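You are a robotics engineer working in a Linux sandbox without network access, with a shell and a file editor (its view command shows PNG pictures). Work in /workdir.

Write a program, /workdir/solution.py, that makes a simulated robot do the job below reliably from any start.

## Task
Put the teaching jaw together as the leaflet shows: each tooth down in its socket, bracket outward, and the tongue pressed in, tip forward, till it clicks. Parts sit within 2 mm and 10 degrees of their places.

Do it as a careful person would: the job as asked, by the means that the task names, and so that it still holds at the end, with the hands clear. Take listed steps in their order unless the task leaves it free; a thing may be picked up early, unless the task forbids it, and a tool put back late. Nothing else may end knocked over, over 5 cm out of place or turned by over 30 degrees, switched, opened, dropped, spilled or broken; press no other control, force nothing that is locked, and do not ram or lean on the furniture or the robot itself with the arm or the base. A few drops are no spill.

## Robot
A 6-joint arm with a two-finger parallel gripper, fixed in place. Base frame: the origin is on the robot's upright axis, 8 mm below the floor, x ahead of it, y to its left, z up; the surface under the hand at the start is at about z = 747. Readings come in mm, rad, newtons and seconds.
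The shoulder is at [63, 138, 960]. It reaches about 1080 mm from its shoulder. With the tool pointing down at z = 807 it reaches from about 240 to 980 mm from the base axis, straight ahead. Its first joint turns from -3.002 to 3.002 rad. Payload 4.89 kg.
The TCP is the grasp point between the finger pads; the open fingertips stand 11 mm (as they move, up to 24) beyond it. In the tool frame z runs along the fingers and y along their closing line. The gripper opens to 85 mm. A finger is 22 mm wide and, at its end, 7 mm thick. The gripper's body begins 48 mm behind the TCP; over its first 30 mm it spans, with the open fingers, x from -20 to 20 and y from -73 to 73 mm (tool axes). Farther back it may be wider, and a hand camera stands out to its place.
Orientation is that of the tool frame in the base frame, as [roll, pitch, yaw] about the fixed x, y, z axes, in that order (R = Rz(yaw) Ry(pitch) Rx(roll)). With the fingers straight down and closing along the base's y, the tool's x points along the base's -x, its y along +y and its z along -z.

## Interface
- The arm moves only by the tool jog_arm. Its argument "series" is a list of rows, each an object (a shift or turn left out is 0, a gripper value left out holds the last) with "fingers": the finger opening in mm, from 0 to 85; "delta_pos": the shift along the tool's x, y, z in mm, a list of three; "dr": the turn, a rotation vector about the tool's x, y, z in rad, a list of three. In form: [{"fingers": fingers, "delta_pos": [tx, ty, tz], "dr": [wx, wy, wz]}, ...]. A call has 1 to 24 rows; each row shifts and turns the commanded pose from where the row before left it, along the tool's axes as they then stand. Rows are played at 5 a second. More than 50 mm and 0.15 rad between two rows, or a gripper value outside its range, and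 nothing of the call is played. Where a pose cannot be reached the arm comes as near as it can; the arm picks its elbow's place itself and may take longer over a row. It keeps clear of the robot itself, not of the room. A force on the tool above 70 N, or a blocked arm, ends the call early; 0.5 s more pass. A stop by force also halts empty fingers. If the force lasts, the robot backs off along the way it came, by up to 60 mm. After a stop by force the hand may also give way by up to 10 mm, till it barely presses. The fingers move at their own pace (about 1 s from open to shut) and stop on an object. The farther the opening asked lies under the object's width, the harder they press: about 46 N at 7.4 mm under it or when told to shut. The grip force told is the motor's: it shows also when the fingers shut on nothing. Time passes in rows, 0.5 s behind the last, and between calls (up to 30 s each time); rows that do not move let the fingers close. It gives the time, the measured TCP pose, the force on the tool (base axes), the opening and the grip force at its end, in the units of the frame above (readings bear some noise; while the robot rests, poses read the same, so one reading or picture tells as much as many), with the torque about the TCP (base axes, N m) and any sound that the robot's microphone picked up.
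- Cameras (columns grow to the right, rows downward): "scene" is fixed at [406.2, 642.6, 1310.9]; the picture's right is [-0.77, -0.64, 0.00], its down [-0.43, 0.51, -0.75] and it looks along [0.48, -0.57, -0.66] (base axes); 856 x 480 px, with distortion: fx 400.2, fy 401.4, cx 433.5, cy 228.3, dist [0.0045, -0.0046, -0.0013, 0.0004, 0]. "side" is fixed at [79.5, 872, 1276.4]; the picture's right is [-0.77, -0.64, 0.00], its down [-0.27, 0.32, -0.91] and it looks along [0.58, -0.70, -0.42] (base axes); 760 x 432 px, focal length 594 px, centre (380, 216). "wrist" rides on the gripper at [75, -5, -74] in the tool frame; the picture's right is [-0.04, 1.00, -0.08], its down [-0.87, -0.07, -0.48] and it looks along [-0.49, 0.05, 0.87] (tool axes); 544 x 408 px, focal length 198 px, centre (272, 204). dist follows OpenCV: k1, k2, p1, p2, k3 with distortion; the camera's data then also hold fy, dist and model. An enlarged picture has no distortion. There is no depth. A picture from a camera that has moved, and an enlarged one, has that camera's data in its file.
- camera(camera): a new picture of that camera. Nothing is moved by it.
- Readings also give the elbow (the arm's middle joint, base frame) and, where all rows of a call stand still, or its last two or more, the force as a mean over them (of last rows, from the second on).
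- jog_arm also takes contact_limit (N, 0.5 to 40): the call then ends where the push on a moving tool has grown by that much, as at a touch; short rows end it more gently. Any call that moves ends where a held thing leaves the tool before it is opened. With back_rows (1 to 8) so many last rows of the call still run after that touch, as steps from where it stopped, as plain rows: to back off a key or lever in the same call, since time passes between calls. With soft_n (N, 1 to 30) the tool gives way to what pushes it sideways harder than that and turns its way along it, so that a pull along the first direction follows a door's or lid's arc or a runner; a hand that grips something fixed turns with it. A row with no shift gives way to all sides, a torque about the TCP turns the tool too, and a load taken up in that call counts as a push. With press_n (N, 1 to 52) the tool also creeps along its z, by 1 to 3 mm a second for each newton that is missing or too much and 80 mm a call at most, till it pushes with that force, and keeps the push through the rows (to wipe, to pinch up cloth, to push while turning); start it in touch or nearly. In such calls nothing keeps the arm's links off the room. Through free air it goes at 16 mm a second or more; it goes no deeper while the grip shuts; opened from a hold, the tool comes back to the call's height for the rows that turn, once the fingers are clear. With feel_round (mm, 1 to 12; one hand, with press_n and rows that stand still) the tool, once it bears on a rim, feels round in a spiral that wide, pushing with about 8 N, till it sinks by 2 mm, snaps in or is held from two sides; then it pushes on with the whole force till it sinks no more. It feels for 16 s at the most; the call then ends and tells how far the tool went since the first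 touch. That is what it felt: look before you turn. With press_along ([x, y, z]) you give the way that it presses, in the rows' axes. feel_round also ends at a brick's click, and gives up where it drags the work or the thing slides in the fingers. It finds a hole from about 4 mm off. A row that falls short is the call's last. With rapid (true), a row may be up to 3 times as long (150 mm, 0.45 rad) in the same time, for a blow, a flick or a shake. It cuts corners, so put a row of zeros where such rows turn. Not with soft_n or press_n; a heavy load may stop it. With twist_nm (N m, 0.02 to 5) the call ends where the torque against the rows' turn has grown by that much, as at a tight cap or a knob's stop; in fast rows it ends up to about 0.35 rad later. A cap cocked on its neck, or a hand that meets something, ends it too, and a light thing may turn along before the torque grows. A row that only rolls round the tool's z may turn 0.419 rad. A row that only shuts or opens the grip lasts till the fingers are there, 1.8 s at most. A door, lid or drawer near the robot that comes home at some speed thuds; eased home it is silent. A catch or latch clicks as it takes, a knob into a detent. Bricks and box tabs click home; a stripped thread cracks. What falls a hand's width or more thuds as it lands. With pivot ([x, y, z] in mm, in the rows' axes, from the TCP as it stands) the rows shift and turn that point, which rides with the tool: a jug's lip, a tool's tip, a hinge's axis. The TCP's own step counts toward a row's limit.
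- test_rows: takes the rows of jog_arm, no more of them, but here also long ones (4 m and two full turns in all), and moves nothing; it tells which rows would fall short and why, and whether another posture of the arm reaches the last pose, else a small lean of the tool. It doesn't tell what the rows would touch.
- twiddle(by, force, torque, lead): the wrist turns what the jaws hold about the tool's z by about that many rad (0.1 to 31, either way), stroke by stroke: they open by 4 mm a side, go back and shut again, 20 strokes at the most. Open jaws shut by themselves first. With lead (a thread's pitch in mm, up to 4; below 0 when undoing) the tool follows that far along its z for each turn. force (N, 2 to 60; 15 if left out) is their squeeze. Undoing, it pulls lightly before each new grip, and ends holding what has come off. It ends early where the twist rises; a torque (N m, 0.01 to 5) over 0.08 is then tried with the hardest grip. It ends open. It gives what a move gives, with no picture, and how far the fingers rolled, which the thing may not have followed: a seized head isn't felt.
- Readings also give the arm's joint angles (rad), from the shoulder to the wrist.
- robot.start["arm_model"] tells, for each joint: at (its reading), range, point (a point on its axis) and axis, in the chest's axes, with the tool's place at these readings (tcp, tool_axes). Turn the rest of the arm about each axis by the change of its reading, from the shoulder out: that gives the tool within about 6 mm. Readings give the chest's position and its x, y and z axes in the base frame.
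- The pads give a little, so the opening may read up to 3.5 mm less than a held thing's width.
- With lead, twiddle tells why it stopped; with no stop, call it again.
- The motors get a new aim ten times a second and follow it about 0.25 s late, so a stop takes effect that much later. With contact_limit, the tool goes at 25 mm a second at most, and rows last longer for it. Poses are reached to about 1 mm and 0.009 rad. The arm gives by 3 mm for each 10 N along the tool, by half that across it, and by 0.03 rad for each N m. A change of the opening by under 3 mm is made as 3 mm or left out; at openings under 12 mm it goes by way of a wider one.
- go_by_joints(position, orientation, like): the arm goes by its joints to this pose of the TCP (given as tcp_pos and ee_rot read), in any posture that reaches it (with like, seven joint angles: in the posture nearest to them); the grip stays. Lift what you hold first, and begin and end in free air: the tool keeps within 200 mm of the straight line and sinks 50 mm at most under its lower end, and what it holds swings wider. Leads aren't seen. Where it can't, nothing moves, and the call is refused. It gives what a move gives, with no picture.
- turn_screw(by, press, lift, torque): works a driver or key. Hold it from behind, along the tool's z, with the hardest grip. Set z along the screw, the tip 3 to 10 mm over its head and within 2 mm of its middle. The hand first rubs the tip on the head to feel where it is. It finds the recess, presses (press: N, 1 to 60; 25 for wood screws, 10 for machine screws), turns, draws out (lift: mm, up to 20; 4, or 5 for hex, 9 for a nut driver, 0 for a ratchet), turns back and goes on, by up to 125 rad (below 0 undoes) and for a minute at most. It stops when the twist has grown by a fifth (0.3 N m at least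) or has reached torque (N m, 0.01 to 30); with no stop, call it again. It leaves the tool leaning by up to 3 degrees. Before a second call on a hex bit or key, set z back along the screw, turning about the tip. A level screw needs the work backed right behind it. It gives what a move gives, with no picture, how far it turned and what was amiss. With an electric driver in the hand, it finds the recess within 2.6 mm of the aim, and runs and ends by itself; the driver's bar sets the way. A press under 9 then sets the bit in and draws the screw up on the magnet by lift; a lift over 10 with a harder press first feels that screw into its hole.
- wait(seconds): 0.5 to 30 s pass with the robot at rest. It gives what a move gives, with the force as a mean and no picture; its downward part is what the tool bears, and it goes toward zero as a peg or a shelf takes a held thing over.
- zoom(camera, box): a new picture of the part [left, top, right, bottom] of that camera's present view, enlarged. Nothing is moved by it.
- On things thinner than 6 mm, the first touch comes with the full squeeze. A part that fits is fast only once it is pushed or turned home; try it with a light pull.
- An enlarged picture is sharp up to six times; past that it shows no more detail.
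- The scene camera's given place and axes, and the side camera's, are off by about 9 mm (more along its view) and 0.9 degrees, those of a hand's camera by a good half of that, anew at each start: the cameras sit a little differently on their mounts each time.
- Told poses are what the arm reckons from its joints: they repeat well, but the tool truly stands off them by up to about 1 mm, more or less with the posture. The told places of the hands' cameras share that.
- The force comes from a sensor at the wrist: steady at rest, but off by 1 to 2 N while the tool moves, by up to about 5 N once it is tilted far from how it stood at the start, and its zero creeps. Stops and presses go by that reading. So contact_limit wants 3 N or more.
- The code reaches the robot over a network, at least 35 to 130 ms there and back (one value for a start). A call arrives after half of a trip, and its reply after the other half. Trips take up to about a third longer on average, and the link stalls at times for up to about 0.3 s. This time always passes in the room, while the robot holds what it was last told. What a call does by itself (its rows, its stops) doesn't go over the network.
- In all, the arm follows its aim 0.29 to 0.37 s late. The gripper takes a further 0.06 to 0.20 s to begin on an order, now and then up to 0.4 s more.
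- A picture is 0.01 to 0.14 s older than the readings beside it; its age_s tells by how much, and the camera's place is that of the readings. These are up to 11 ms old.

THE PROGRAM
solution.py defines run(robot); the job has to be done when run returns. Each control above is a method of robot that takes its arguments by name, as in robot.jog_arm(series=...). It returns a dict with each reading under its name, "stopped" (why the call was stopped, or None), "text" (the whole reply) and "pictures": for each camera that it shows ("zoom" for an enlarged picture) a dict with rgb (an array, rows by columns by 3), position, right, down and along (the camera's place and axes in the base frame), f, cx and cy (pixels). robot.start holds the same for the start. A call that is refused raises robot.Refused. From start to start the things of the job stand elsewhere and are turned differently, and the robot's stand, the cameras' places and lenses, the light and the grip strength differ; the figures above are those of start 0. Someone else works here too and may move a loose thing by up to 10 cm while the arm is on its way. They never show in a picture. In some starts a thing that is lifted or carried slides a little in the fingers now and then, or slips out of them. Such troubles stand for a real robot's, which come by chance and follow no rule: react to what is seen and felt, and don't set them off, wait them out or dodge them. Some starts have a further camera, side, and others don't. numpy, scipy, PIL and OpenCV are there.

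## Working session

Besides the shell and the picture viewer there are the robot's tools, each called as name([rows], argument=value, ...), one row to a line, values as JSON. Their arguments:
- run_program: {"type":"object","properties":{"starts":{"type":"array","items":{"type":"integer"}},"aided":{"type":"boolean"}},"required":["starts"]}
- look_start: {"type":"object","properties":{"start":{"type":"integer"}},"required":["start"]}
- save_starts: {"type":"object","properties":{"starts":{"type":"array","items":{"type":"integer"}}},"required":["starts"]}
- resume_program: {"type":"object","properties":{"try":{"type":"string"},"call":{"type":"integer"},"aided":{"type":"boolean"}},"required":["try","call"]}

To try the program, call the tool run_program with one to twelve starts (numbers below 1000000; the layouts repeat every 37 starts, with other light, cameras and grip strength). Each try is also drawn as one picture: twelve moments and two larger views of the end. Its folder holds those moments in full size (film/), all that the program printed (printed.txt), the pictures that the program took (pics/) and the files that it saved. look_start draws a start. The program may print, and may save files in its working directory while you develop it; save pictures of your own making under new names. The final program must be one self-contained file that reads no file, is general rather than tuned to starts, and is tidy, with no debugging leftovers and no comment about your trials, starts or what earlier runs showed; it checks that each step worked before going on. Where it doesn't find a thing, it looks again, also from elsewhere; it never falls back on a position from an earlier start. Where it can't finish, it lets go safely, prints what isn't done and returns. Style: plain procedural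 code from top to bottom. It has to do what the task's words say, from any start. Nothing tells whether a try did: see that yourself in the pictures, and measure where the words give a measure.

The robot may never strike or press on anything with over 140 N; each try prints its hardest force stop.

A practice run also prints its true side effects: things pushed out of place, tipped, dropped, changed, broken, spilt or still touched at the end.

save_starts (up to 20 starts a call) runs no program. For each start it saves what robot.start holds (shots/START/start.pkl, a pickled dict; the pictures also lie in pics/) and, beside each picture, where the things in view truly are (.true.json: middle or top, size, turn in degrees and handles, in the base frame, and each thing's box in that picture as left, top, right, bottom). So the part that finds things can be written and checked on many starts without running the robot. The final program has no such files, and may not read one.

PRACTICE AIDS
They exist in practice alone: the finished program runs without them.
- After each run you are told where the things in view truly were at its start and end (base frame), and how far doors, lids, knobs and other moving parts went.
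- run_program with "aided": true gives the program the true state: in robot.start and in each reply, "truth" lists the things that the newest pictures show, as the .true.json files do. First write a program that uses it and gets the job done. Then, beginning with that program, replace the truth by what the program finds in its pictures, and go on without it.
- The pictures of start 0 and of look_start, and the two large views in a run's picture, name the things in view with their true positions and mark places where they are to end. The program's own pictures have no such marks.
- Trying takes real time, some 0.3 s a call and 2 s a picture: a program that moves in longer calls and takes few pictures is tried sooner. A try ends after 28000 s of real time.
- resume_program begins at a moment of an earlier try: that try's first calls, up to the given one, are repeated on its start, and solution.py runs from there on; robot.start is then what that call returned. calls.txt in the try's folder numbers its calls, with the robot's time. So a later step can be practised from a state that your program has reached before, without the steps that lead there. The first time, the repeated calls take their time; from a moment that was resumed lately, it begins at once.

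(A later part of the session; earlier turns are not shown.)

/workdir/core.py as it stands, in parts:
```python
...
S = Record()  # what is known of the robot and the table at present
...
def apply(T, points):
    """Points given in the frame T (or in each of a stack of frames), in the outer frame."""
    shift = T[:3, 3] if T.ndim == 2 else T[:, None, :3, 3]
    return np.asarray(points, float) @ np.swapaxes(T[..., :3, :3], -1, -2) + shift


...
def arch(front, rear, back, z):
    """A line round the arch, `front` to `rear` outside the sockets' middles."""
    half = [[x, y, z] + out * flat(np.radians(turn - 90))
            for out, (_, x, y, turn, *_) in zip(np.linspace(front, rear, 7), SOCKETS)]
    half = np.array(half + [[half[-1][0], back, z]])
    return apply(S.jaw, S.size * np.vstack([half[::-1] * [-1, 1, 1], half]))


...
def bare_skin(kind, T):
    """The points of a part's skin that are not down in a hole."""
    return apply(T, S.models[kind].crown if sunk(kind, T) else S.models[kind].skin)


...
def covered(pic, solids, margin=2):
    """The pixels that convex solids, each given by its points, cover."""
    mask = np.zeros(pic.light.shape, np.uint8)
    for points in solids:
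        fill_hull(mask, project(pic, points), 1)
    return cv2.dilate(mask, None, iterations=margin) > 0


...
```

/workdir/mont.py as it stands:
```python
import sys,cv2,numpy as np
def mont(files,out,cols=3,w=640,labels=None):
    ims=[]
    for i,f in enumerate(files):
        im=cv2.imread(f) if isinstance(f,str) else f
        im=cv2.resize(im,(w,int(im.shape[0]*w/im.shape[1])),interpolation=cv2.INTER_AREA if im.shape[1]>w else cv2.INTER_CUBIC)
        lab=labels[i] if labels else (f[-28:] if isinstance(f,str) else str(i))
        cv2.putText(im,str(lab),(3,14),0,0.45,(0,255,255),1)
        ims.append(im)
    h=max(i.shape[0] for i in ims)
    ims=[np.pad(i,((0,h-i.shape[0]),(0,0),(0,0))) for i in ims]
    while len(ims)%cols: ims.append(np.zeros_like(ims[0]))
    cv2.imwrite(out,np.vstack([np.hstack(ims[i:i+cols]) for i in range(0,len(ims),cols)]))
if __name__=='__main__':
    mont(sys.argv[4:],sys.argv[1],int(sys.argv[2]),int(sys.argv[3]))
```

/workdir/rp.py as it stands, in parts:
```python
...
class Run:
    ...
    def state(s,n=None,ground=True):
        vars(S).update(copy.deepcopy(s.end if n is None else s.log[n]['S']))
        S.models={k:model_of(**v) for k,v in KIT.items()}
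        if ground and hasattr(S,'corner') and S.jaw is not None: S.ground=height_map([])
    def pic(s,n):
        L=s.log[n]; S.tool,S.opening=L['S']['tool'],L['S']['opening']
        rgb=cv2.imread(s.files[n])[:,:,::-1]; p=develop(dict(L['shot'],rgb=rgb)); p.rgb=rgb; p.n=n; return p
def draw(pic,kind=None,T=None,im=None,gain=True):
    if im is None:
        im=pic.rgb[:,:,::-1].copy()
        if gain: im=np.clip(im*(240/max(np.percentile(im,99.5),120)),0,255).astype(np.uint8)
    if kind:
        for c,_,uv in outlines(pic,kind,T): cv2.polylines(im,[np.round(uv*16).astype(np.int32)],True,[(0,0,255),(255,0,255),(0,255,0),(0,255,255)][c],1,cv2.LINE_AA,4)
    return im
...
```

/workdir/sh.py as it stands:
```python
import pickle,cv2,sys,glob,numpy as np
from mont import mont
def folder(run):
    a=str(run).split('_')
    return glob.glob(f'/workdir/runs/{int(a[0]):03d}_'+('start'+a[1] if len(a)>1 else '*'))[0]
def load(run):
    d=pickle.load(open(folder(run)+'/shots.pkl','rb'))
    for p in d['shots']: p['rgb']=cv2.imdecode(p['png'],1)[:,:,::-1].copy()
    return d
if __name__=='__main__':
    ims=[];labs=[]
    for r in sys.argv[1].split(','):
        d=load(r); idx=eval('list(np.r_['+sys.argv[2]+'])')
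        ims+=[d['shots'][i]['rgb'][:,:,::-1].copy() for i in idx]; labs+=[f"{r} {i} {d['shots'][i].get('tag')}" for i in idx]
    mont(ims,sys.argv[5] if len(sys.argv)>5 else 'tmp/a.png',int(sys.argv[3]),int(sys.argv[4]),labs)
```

run_program(starts=[0,12,21,3], aided=true)

```text
start 0: the program ran to its end; ended at 959 s after 477 calls; force stops 0; side effects: none; picture: runs/018_start0/film.png
truly, at the start (base frame, mm): teaching jaw middle [699.0, 219.0, 773.0], turned -95.0 degrees; incisor middle [590.0, 390.0, 753.0], turned -133.0 degrees; incisor middle [724.0, 573.0, 753.0], turned 113.0 degrees; incisor middle [553.0, 95.0, 753.0], turned -109.0 degrees; incisor middle [750.0, 30.0, 784.0], turned 94.0 degrees; canine tooth middle [779.0, 472.0, 788.0], turned 117.0 degrees; canine tooth middle [705.0, -45.0, 787.0], turned 112.0 degrees; premolar middle [719.0, 474.0, 782.0], turned 88.0 degrees; premolar middle [545.0, 23.0, 756.0], turned 38.0 degrees; premolar middle [777.0, 410.0, 782.0], turned -86.0 degrees; premolar middle [863.0, 132.0, 756.0], turned 125.0 degrees; large molar middle [659.0, 476.0, 782.0], turned 88.0 degrees; large molar middle [764.0, -31.0, 783.0], turned 112.0 degrees; small molar middle [691.0, 16.0, 781.0], turned 103.0 degrees; small molar middle [717.0, 412.0, 781.0], turned -88.0 degrees; model tongue middle [826.0, -21.0, 790.0], turned 13.0 degrees
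truly, at the end (base frame, mm): teaching jaw middle [699.0, 219.0, 773.0], turned -95.0 degrees; incisor middle [631.0, 235.0, 800.0], turned -107.0 degrees; incisor middle [635.0, 198.0, 800.0], turned -63.0 degrees; incisor middle [630.0, 216.0, 800.0], turned -86.0 degrees; incisor middle [640.0, 252.0, 800.0], turned -126.0 degrees; canine tooth middle [656.0, 267.0, 803.0], turned -143.0 degrees; canine tooth middle [648.0, 180.0, 803.0], turned -46.0 degrees; premolar middle [699.0, 287.0, 799.0], turned -165.0 degrees; premolar middle [666.0, 164.0, 799.0], turned -35.0 degrees; premolar middle [687.0, 153.0, 799.0], turned -23.0 degrees; premolar middle [676.0, 279.0, 799.0], turned -155.0 degrees; large molar middle [729.0, 294.0, 798.0], turned -173.0 degrees; large molar middle [716.0, 141.0, 798.0], turned -16.0 degrees; small molar middle [764.0, 294.0, 798.0], turned 180.0 degrees; small molar middle [750.0, 134.0, 798.0], turned -8.0 degrees; model tongue middle [729.0, 217.0, 791.0], turned -95.0 degrees
ach)
            ~~~~~~~~~^^^^^^^^^^^^^^^^^^^^^^^^^^^^^^^^^^^^^^^^^^^^^
  File "solution.py", line 577, in rim_edges
    merit = np.sqrt(abs(rise_at(outer))) + shows * np.sqrt(np.maximum(rise_at(inner), 0))
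                        ~~~~~~~^^^^^^^
  File "solution.py", line 572, in rise_at
    a, b = (sample(pic.light, pixels[:, :, None] + (offsets + d)[:, None] * normal[:, :, None])
    ^^^^
  File "solution.py", line 572, in <genexpr>
    a, b = (sample(pic.light, pixels[:, :, None] + (offsets + d)[:, None] * normal[:, :, None])
            ~~~~~~^^^^^^^^^^^^^^^^^^^^^^^^^^^^^^^^^^^^^^^^^^^^^^^^^^^^^^^^^^^^^^^^^^^^^^^^^^^^^
  File "solution.py", line 446, in sample
    values = cv2.remap(image, at, None, cv2.INTER_LINEAR, borderValue=(np.nan,) * 4)
cv2.error: OpenCV(4.12.0) /io/opencv/modules/imgproc/src/imgwarp.cpp:1703: error: (-215:Assertion failed) !_map1.empty() in function 'remap'

start 12: the program ran to its end; ended at 1210 s after 604 calls; force stops 0; side effects: none; picture: runs/018_start12/film.png
truly, at the start (base frame, mm): teaching jaw middle [770.0, 234.0, 766.0], turned -96.0 degrees; incisor middle [597.0, 413.0, 746.0], turned -115.0 degrees; incisor middle [808.0, 591.0, 746.0], turned 1.0 degrees; incisor middle [587.0, 110.0, 746.0], turned 168.0 degrees; incisor middle [796.0, 1.0, 777.0], turned -117.0 degrees; canine tooth middle [800.0, 501.0, 779.0], turned 108.0 degrees; canine tooth middle [711.0, -14.0, 779.0], turned 54.0 degrees; premolar middle [743.0, 483.0, 777.0], turned 89.0 degrees; premolar middle [663.0, -66.0, 748.0], turned 170.0 degrees; premolar middle [819.0, 442.0, 775.0], turned 112.0 degrees; premolar middle [787.0, 94.0, 748.0], turned -50.0 degrees; large molar middle [580.0, 340.0, 766.0], turned 67.0 degrees; large molar middle [760.0, -49.0, 774.0], turned 54.0 degrees; small molar middle [748.0, 36.0, 774.0], turned -36.0 degrees; small molar middle [762.0, 424.0, 774.0], turned -162.0 degrees; model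 tongue middle [808.0, -90.0, 783.0], turned -36.0 degrees
truly, at the end (base frame, mm): teaching jaw middle [770.0, 234.0, 766.0], turned -96.0 degrees; incisor middle [703.0, 251.0, 793.0], turned -108.0 degrees; incisor middle [706.0, 213.0, 793.0], turned -65.0 degrees; incisor middle [701.0, 231.0, 793.0], turned -84.0 degrees; incisor middle [712.0, 268.0, 793.0], turned -130.0 degrees; canine tooth middle [728.0, 283.0, 796.0], turned -142.0 degrees; canine tooth middle [719.0, 195.0, 796.0], turned -46.0 degrees; premolar middle [758.0, 167.0, 791.0], turned -23.0 degrees; premolar middle [737.0, 180.0, 791.0], turned -36.0 degrees; premolar middle [771.0, 302.0, 791.0], turned -164.0 degrees; premolar middle [749.0, 294.0, 791.0], turned -155.0 degrees; large molar middle [786.0, 156.0, 790.0], turned -17.0 degrees; large molar middle [802.0, 307.0, 790.0], turned -175.0 degrees; small molar middle [821.0, 148.0, 790.0], turned -9.0 degrees; small molar middle [837.0, 308.0, 790.0], turned 177.0 degrees; model tongue middle [800.0, 231.0, 783.0], turned -97.0 degrees
Looking again, since stopped in row 12: the held thing left the tool; the commanded pose is now the measured one.
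ach)
            ~~~~~~~~~^^^^^^^^^^^^^^^^^^^^^^^^^^^^^^^^^^^^^^^^^^^^^
  File "solution.py", line 577, in rim_edges
    merit = np.sqrt(abs(rise_at(outer))) + shows * np.sqrt(np.maximum(rise_at(inner), 0))
                        ~~~~~~~^^^^^^^
  File "solution.py", line 572, in rise_at
    a, b = (sample(pic.light, pixels[:, :, None] + (offsets + d)[:, None] * normal[:, :, None])
    ^^^^
  File "solution.py", line 572, in <genexpr>
    a, b = (sample(pic.light, pixels[:, :, None] + (offsets + d)[:, None] * normal[:, :, None])
            ~~~~~~^^^^^^^^^^^^^^^^^^^^^^^^^^^^^^^^^^^^^^^^^^^^^^^^^^^^^^^^^^^^^^^^^^^^^^^^^^^^^
  File "solution.py", line 446, in sample
    values = cv2.remap(image, at, None, cv2.INTER_LINEAR, borderValue=(np.nan,) * 4)
cv2.error: OpenCV(4.12.0) /io/opencv/modules/imgproc/src/imgwarp.cpp:1703: error: (-215:Assertion failed) !_map1.empty() in function 'remap'

start 21: the program ran to its end; ended at 904 s after 495 calls; force stops 0; side effects: none; picture: runs/018_start21/film.png
truly, at the start (base frame, mm): teaching jaw middle [680.0, 313.0, 774.0], turned -90.0 degrees; incisor middle [530.0, 469.0, 754.0], turned 76.0 degrees; incisor middle [754.0, 645.0, 754.0], turned 61.0 degrees; incisor middle [563.0, 213.0, 754.0], turned -105.0 degrees; incisor middle [739.0, 97.0, 784.0], turned 88.0 degrees; canine tooth middle [756.0, 562.0, 788.0], turned -58.0 degrees; canine tooth middle [680.0, 37.0, 787.0], turned 89.0 degrees; premolar middle [698.0, 556.0, 783.0], turned 104.0 degrees; premolar middle [626.0, 174.0, 757.0], turned 83.0 degrees; premolar middle [762.0, 502.0, 783.0], turned 96.0 degrees; premolar middle [853.0, 92.0, 757.0], turned 62.0 degrees; large molar middle [549.0, 385.0, 774.0], turned 23.0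 degrees; large molar middle [739.0, 37.0, 783.0], turned 112.0 degrees; small molar middle [681.0, 98.0, 782.0], turned -2.0 degrees; small molar middle [704.0, 496.0, 782.0], turned -174.0 degrees; model tongue middle [800.0, 32.0, 791.0], turned 179.0 degrees
truly, at the end (base frame, mm): teaching jaw middle [680.0, 313.0, 774.0], turned -90.0 degrees; incisor middle [613.0, 323.0, 800.0], turned -102.0 degrees; incisor middle [620.0, 286.0, 800.0], turned -57.0 degrees; incisor middle [613.0, 304.0, 800.0], turned -77.0 degrees; incisor middle [620.0, 339.0, 800.0], turned -121.0 degrees; canine tooth middle [634.0, 356.0, 803.0], turned -139.0 degrees; canine tooth middle [634.0, 270.0, 803.0], turned -41.0 degrees; premolar middle [675.0, 247.0, 799.0], turned -22.0 degrees; premolar middle [653.0, 257.0, 799.0], turned -29.0 degrees; premolar middle [674.0, 379.0, 799.0], turned -160.0 degrees; premolar middle [653.0, 369.0, 799.0], turned -150.0 degrees; large molar middle [703.0, 239.0, 798.0], turned -12.0 degrees; large molar middle [703.0, 387.0, 798.0], turned -169.0 degrees; small molar middle [738.0, 234.0, 798.0], turned -3.0 degrees; small molar middle [737.0, 392.0, 798.0], turned -177.0 degrees; model tongue middle [709.0, 313.0, 791.0], turned -90.0 degrees
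Looking again, since stopped in row 5: the held thing left the tool; the commanded pose is now the measured one.
ach)
            ~~~~~~~~~^^^^^^^^^^^^^^^^^^^^^^^^^^^^^^^^^^^^^^^^^^^^^
  File "solution.py", line 577, in rim_edges
    merit = np.sqrt(abs(rise_at(outer))) + shows * np.sqrt(np.maximum(rise_at(inner), 0))
                        ~~~~~~~^^^^^^^
  File "solution.py", line 572, in rise_at
    a, b = (sample(pic.light, pixels[:, :, None] + (offsets + d)[:, None] * normal[:, :, None])
    ^^^^
  File "solution.py", line 572, in <genexpr>
    a, b = (sample(pic.light, pixels[:, :, None] + (offsets + d)[:, None] * normal[:, :, None])
            ~~~~~~^^^^^^^^^^^^^^^^^^^^^^^^^^^^^^^^^^^^^^^^^^^^^^^^^^^^^^^^^^^^^^^^^^^^^^^^^^^^^
  File "solution.py", line 446, in sample
    values = cv2.remap(image, at, None, cv2.INTER_LINEAR, borderValue=(np.nan,) * 4)
cv2.error: OpenCV(4.12.0) /io/opencv/modules/imgproc/src/imgwarp.cpp:1703: error: (-215:Assertion failed) !_map1.empty() in function 'remap'

start 3: the program ran to its end; ended at 953 s after 504 calls; force stops 0; side effects: none; picture: runs/018_start3/film.png
truly, at the start (base frame, mm): teaching jaw middle [746.0, 345.0, 761.0], turned -109.0 degrees; incisor middle [618.0, 444.0, 741.0], turned -175.0 degrees; incisor middle [854.0, 655.0, 741.0], turned -155.0 degrees; incisor middle [615.0, 228.0, 741.0], turned -93.0 degrees; incisor middle [807.0, 81.0, 772.0], turned 49.0 degrees; canine tooth middle [811.0, 569.0, 776.0], turned 53.0 degrees; canine tooth middle [661.0, 22.0, 743.0], turned -47.0 degrees; premolar middle [752.0, 579.0, 773.0], turned 101.0 degrees; premolar middle [655.0, 194.0, 743.0], turned -156.0 degrees; premolar middle [801.0, 508.0, 770.0], turned -104.0 degrees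; premolar middle [901.0, 174.0, 743.0], turned 95.0 degrees; large molar middle [692.0, 589.0, 769.0], turned -98.0 degrees; large molar middle [772.0, 29.0, 769.0], turned -123.0 degrees; small molar middle [756.0, 114.0, 769.0], turned 54.0 degrees; small molar middle [741.0, 518.0, 769.0], turned 81.0 degrees; model tongue middle [822.0, -9.0, 778.0], turned -34.0 degrees
truly, at the end (base frame, mm): teaching jaw middle [746.0, 345.0, 761.0], turned -109.0 degrees; incisor middle [684.0, 377.0, 788.0], turned -120.0 degrees; incisor middle [679.0, 339.0, 788.0], turned -78.0 degrees; incisor middle [678.0, 359.0, 788.0], turned -95.0 degrees; incisor middle [697.0, 391.0, 788.0], turned -143.0 degrees; canine tooth middle [715.0, 402.0, 791.0], turned -158.0 degrees; canine tooth middle [687.0, 319.0, 791.0], turned -61.0 degrees; premolar middle [763.0, 411.0, 787.0], turned -175.0 degrees; premolar middle [718.0, 283.0, 787.0], turned -39.0 degrees; premolar middle [739.0, 409.0, 787.0], turned -168.0 degrees; premolar middle [701.0, 299.0, 787.0], turned -47.0 degrees; large molar middle [793.0, 409.0, 786.0], turned 174.0 degrees; large molar middle [744.0, 266.0, 786.0], turned -31.0 degrees; small molar middle [775.0, 250.0, 785.0], turned -21.0 degrees; small molar middle [827.0, 402.0, 785.0], turned 165.0 degrees; model tongue middle [774.0, 335.0, 778.0], turned -109.0 degrees
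ach)
            ~~~~~~~~~^^^^^^^^^^^^^^^^^^^^^^^^^^^^^^^^^^^^^^^^^^^^^
  File "solution.py", line 577, in rim_edges
    merit = np.sqrt(abs(rise_at(outer))) + shows * np.sqrt(np.maximum(rise_at(inner), 0))
                        ~~~~~~~^^^^^^^
  File "solution.py", line 572, in rise_at
    a, b = (sample(pic.light, pixels[:, :, None] + (offsets + d)[:, None] * normal[:, :, None])
    ^^^^
  File "solution.py", line 572, in <genexpr>
    a, b = (sample(pic.light, pixels[:, :, None] + (offsets + d)[:, None] * normal[:, :, None])
            ~~~~~~^^^^^^^^^^^^^^^^^^^^^^^^^^^^^^^^^^^^^^^^^^^^^^^^^^^^^^^^^^^^^^^^^^^^^^^^^^^^^
  File "solution.py", line 446, in sample
    values = cv2.remap(image, at, None, cv2.INTER_LINEAR, borderValue=(np.nan,) * 4)
cv2.error: OpenCV(4.12.0) /io/opencv/modules/imgproc/src/imgwarp.cpp:1703: error: (-215:Assertion failed) !_map1.empty() in function 'remap'
```

```bash
cd /workdir && for k in 0 12 21 3; do echo == $k; grep -v "^  ident\|^survey" runs/018_start$k/dlog.txt | sed -n '/best_grasp.* tongue/,/Traceback/p' | cut -c1-170; grep "drag\|MOVED\|NO \|!\|moved\|FAILED\|cpu\|^press\|None lean" runs/018_start$k/dlog.txt | grep -v cv2| cut -c1-120; grep "^inspect" runs/018_start$k/dlog.txt | sed 's/.*miss \([^ ]*\) score \([^ ]*\).*\] \([0-9]*\)deg.*/\1,\2,\3/' | tr '\n' ' '; echo; done
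```

```text
== 0
best_grasp c436 #149 tongue [826.4 -20.5 795.7] tilt 1: cost 1.0 lean 0 w 54.7 +14 y[-1. -0.  0.] z[-0.  0. -1.] at [-0.1  7.1  2.2] 1.9s
check_hold c444 #150 [0.1 0.3 0. ] 1deg | was  d[-0.1  0.4  1.1] tilt 0/1 yaw 0 | now  d[-0.1  0.6  1.1] tilt 0/1 yaw 0 | open 54.8 0.0s
lower c448 #152 short 2.8 F[0.6 1.2 1. ] 0.0s
insert c443 #150 seat 14 lean 1 rel [ 0.2 -0.1  2.8] 0deg 0.4s
inspect c451 #152 miss 2.2 score 0.67 [ 0.4 -0.3  2.1] 3deg | seen  d[-0.   0.5  0.3] tilt 3/0 yaw 0 | seat  d[-0.4  1.  -1.8] tilt 0/0 yaw 0 0.2s
lower c457 #154 short 9.8 F[0.9 1.3 1.2] 0.0s
press c455 #154 True heardsnap 0.4s
inspect c471 #154 miss 1.1 score 0.67 [ 0.2 -0.1  1. ] 1deg | seen  d[-0.2 -0.2  0.2] tilt 0/0 yaw 0 | seat  d[-0.4  0.  -0.8] tilt 0/0 yaw 0 0.2s
Traceback (most recent call last):
insert c380 #133 seat None lean 0 rel False 0.4s
press c455 #154 True heardsnap 0.4s
cpu 55 pics 157 calls 477
0.7,0.80,5 0.8,0.83,1 0.7,0.82,1 0.4,0.80,2 0.2,0.82,3 0.3,0.80,2 0.1,0.81,3 0.2,0.79,2 0.6,0.81,3 0.9,0.75,4 0.4,0.79,3 0.5,0.78,3 1.0,0.81,3 0.5,0.77,3 2.2,0.67,3 1.1,0.67,1 
== 12
best_grasp c564 #205 tongue [808.3 -89.5 787.9] tilt 1: cost 1.0 lean 0 w 54.4 +14 y[ 1. -0. -0.] z[-0.  0. -1.] at [-0.1  7.   5. ] 1.8s
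check_hold c572 #206 [-0.8  0.4  0.7] 1deg | was  d[ 1.1 -0.7  0.4] tilt 0/1 yaw 0 | now  d[ 0.3 -0.2  1.1] tilt 1/1 yaw 0 | open 54.4 0.0s
lower c576 #208 short 2.9 F[0.9 0.4 6.2] 0.0s
insert c570 #206 seat 14 lean 1 rel [ 0.6 -0.   2.9] 0deg 0.5s
inspect c579 #208 miss 1.9 score 0.66 [-0.  -0.3  1.9] 1deg | seen  d[ 0.1 -0.3  0.4] tilt 0/0 yaw 0 | seat  d[ 0.1  0.  -1.5] tilt 0/0 yaw 1 0.2s
lower c588 #210 short 10.6 F[ 0.5 -0.3  1.6] 0.0s
press c585 #210 True heardsnap 0.4s
inspect c598 #210 miss 1.2 score 0.68 [ 0.7 -0.2  0.9] 2deg | seen  d[ 0.8 -0.3  0.4] tilt 1/0 yaw 0 | seat  d[ 0.1  0.  -0.5] tilt 0/0 yaw 1 0.1s
Traceback (most recent call last):
insert c253 #100 seat None lean 0 rel False 0.3s
  ! lay_down c253 #100 stopped in row 12: the held thing left the tool; the commanded pose is now the measured one
insert c349 #142 seat None lean 0 rel False 0.3s
insert c511 #189 seat None lean 33 rel False 0.4s
fit_jaw c544 #199 moved [ 0.5 -0.4 -0. ] 0.5deg 0.1s
press c585 #210 True heardsnap 0.4s
cpu 71 pics 213 calls 604
1.0,0.86,2 1.1,0.85,2 1.7,0.84,0 0.8,0.87,1 0.4,0.83,3 0.4,0.76,3 0.8,0.80,4 0.6,0.85,5 0.7,0.86,4 0.8,0.83,4 0.5,0.80,2 0.8,0.79,3 1.1,0.83,2 0.3,0.79,3 1.9,0.66,1 1.2,0.68,2 
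== 21
best_grasp c459 #160 tongue [800.3  31.8 795.2] tilt 0: cost 0.9 lean 0 w 53.2 +14 y[-1. -0. -0.] z[ 0.  0. -1.] at [0.  7.1 2.6] 1.7s
check_hold c466 #161 [ 0.3 -0.   0.2] 1deg | was  d[-0.7  0.   0.5] tilt 0/1 yaw 0 | now  d[-0.5 -0.1  0.7] tilt 0/1 yaw 0 | open 53.6 0.0s
lower c470 #163 short 2.3 F[-0.2  0.   5.2] 0.0s
insert c465 #161 seat 14 lean 1 rel [-0.2 -0.1  2.3] 0deg 0.4s
inspect c473 #163 miss 2.3 score 0.68 [ 0.3 -0.4  2.3] 1deg | seen  d[ 0.6 -0.4 -0. ] tilt 0/0 yaw 0 | seat  d[ 0.3 -0.  -2.3] tilt 0/0 yaw 0 0.2s
lower c480 #165 short 10.4 F[-0.1  0.2  1.1] 0.0s
press c478 #165 True heardsnap 0.4s
inspect c489 #165 miss 1.5 score 0.67 [ 0.9 -0.2  1.1] 1deg | seen  d[ 1.2 -0.2 -0.2] tilt 0/0 yaw 0 | seat  d[ 0.3 -0.  -1.3] tilt 0/0 yaw 0 0.2s
Traceback (most recent call last):
insert c212 #85 seat None lean 0 rel False 0.3s
  ! lay_down c212 #85 stopped in row 5: the held thing left the tool; the commanded pose is now the measured one
insert c405 #144 seat None lean 11 rel False 0.4s
press c478 #165 True heardsnap 0.4s
cpu 59 pics 168 calls 495
1.2,0.86,1 0.7,0.86,2 0.9,0.87,2 1.0,0.85,2 0.4,0.79,2 0.1,0.75,2 0.5,0.79,1 0.6,0.82,3 1.1,0.80,4 1.0,0.74,3 0.3,0.80,3 1.1,0.77,3 0.3,0.81,3 1.1,0.78,3 2.3,0.68,1 1.5,0.67,1 
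== 3
best_grasp c462 #156 tongue [822.5  -9.8 783.1] tilt 0: cost 0.9 lean 0 w 54.7 +14 y[ 1. -0.  0.] z[ 0.  0. -1.] at [0.  7.1 2.6] 1.8s
check_hold c471 #157 [ 0.2  0.2 -0.1] 0deg | was  d[-0.2  0.4  0.3] tilt 0/1 yaw 0 | now  d[0.1 0.6 0.1] tilt 0/1 yaw 0 | open 54.8 0.0s
lower c475 #159 short 1.8 F[-0.6 -0.2  3.6] 0.0s
insert c469 #157 seat 14 lean 0 rel [0.6 0.8 1.9] 0deg 0.4s
inspect c478 #159 miss 1.9 score 0.66 [0.5 0.2 1.9] 0deg | seen  d[ 0.4 -0.8  0.6] tilt 0/0 yaw 0 | seat  d[-0.1 -0.9 -1.3] tilt 0/0 yaw 0 0.2s
lower c484 #161 short 10.7 F[ 0.2 -0.1  0.9] 0.0s
press c482 #161 True heardsnap 0.4s
inspect c498 #161 miss 1.0 score 0.67 [ 0.6 -0.3  0.7] 1deg | seen  d[ 0.5 -0.2  0.4] tilt 1/0 yaw 0 | seat  d[-0.1  0.1 -0.3] tilt 0/0 yaw 0 0.2s
Traceback (most recent call last):
insert c380 #133 seat None lean 50 rel False 1.8s
press c482 #161 True heardsnap 0.4s
cpu 53 pics 164 calls 504
1.2,0.85,3 0.7,0.82,3 0.2,0.88,2 0.6,0.83,3 0.4,0.82,4 0.5,0.79,2 0.5,0.80,3 0.6,0.80,4 0.4,0.86,2 0.4,0.83,2 1.1,0.78,3 0.9,0.76,3 0.6,0.83,3 0.6,0.82,3 1.9,0.66,0 1.0,0.67,1 
```

View /workdir/runs/018_start12/film.png

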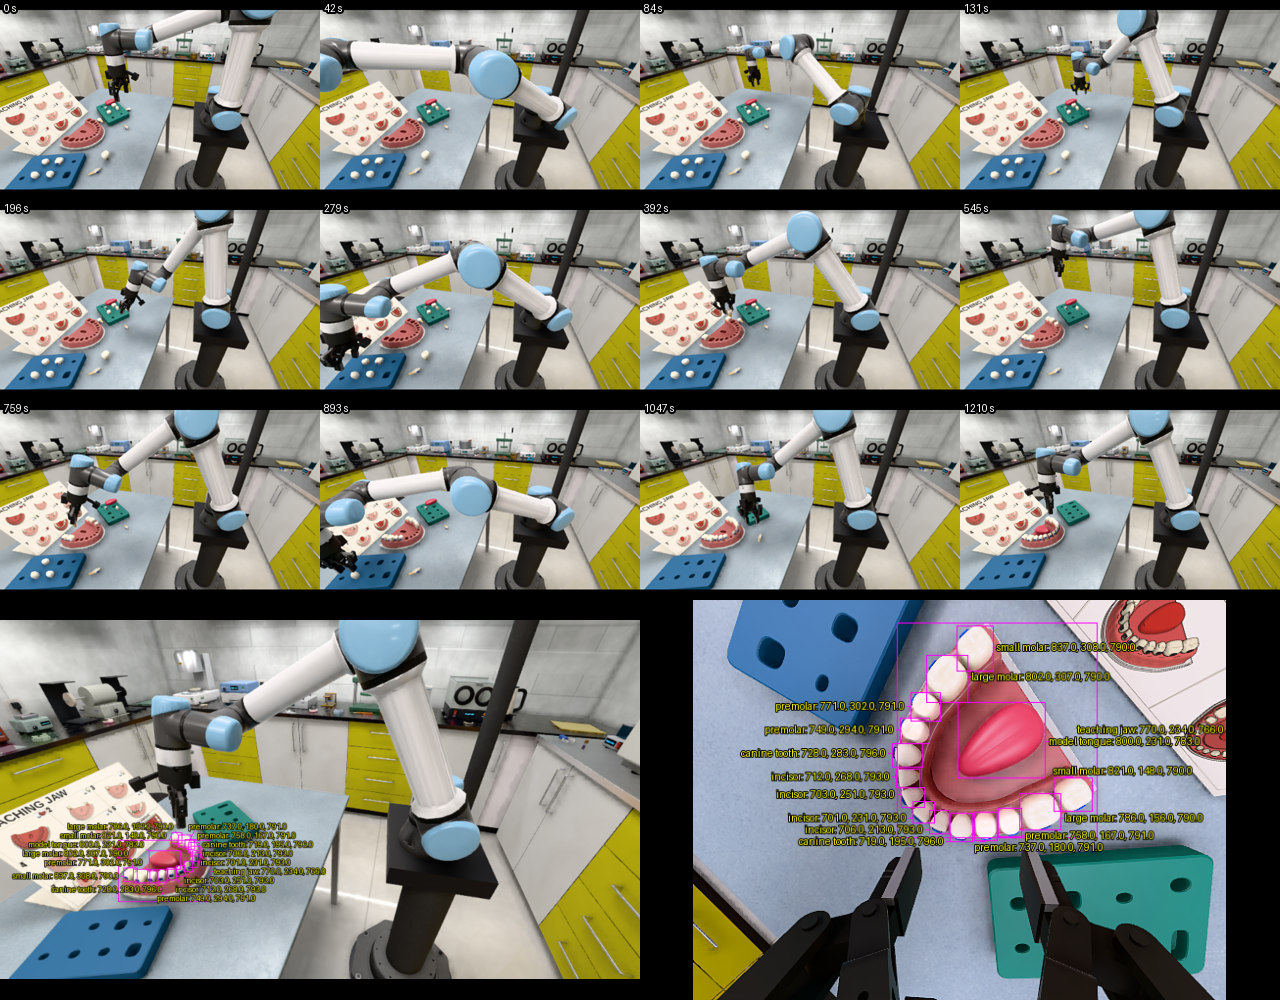

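```bash
cd /workdir && cat > k4.py <<'E'
from rp import *
ims=[]
for r in ('18_0','18_12','18_21','18_3'):
    R=Run(r); n=len(R.log)-2
    R.state(n); p=R.pic(n); h=p.hue-S.white; part=S.busy
    m=covered(p,[bare_skin('tongue',part.T)],0); g=covered(p,[np.vstack([arch(17,22,80,-41),arch(12,17,76,-3)])],0)&~m&(h[...,0]>.25)
    k=[i for i,L in enumerate(R.log) if 'ident' in L][0]; q=R.pic(k); hq=(q.hue-S.white)[covered(q,[apply(R.log[k]['ident'][3].T,S.models['tongue'].crown)],0)]
    print(r,'tongue',np.percentile(h[m][:,0],[5,25,50,90]),'rack',np.percentile(hq[:,0],[5,25,50,90]),'gum',np.percentile(h[g][:,0],[10,50,80,95]))
    ims+=[draw(p),cv2.applyColorMap(np.clip(h[...,0]*128,0,255).astype(np.uint8),2)]
mont(ims,'tmp/a.png',4,380)
E
python3 k4.py
```

```text
18_0 tongue [0.76 1.08 1.3  1.47] rack [0.56 0.86 1.17 1.47] gum [0.39 0.74 1.09 1.44]
18_12 tongue [0.62 0.9  1.   1.17] rack [0.42 0.66 0.86 1.09] gum [0.42 0.64 0.88 1.22]
18_21 tongue [0.63 0.92 1.09 1.27] rack [0.57 0.78 0.98 1.19] gum [0.39 0.75 1.09 1.48]
18_3 tongue [0.76 1.01 1.22 1.41] rack [0.53 0.87 1.13 1.38] gum [0.42 0.74 1.06 1.37]
```

View /workdir/tmp/a.png

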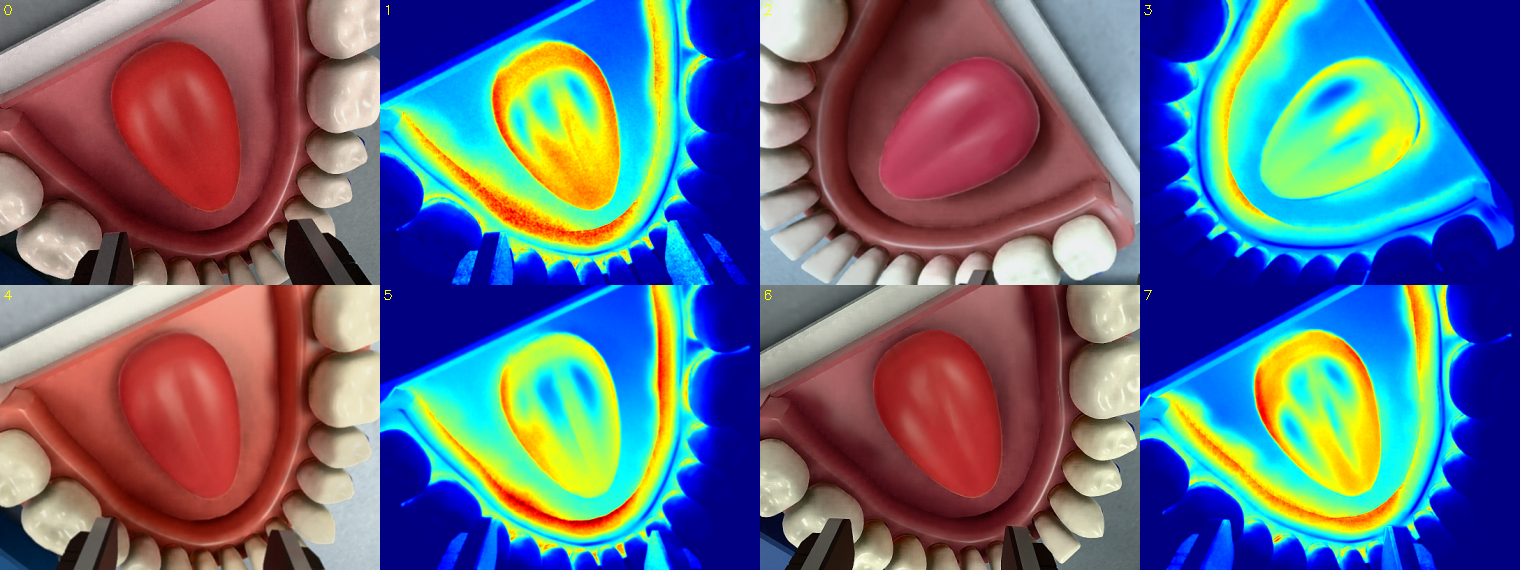

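```bash
cd /workdir && cat > k4.py <<'E'
from rp import *
ims=[];D=[]
for r in ('18_0','18_12','18_21','18_3'):
    R=Run(r)
    for n in (len(R.log)-3,len(R.log)-2,len(R.log)-1):
        R.state(len(R.log)-2); p=R.pic(n); h=p.hue-S.white; part=S.busy
        F=np.dstack([h,p.light]); ok=np.isfinite(p.light)&(h[...,0]>.3)
        m=covered(p,[bare_skin('tongue',part.T)],0); J=covered(p,[np.vstack([arch(17,22,80,-41),arch(12,17,76,-3)])],0)&ok; g=J&~m; m&=ok
        a,b=F[m],F[g]; w=np.linalg.solve(np.cov(a.T)+np.cov(b.T),a.mean(0)-b.mean(0)); w/=w[0]
        w0=np.array([1,1,.45]); f=F@w0; f-=np.percentile(f[J],35)
        print(r,w,'| tongue',np.percentile(f[m],[5,25,50]),'gum',np.percentile(f[g],[50,80,95]))
        ims+=[cv2.applyColorMap(np.clip(np.nan_to_num(f)*300+60,0,255).astype(np.uint8),2)]
mont(ims,'tmp/a.png',6,260)
E
python3 k4.py
```

```text
18_0 [ 1.   -1.16  0.49] | tongue [0.06 0.24 0.3 ] gum [0.01 0.06 0.15]
18_0 [ 1.   -0.87  0.54] | tongue [0.04 0.2  0.33] gum [0.01 0.14 0.3 ]
18_0 [ 1.   -2.95  0.49] | tongue [0.12 0.21 0.3 ] gum [0.01 0.08 0.16]
18_12 [1.   0.14 0.54] | tongue [0.33 0.47 0.53] gum [0.   0.04 0.09]
18_12 [1.   1.31 0.53] | tongue [0.26 0.52 0.61] gum [0.   0.05 0.08]
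18_12 [1.   3.19 0.66] | tongue [0.28 0.38 0.48] gum [0.   0.05 0.09]
18_21 [1.   1.43 0.56] | tongue [0.11 0.24 0.29] gum [0.   0.04 0.08]
18_21 [1.   1.34 0.41] | tongue [0.1  0.24 0.33] gum [0.01 0.06 0.1 ]
18_21 [1.   5.09 0.18] | tongue [0.06 0.17 0.24] gum [0.   0.05 0.09]
18_3 [ 1.   -0.68  0.47] | tongue [0.11 0.26 0.32] gum [0.01 0.05 0.16]
18_3 [ 1.   -0.53  0.54] | tongue [0.1  0.25 0.38] gum [0.01 0.22 0.42]
18_3 [ 1.   -2.41  0.37] | tongue [0.11 0.22 0.31] gum [0.   0.07 0.19]
```

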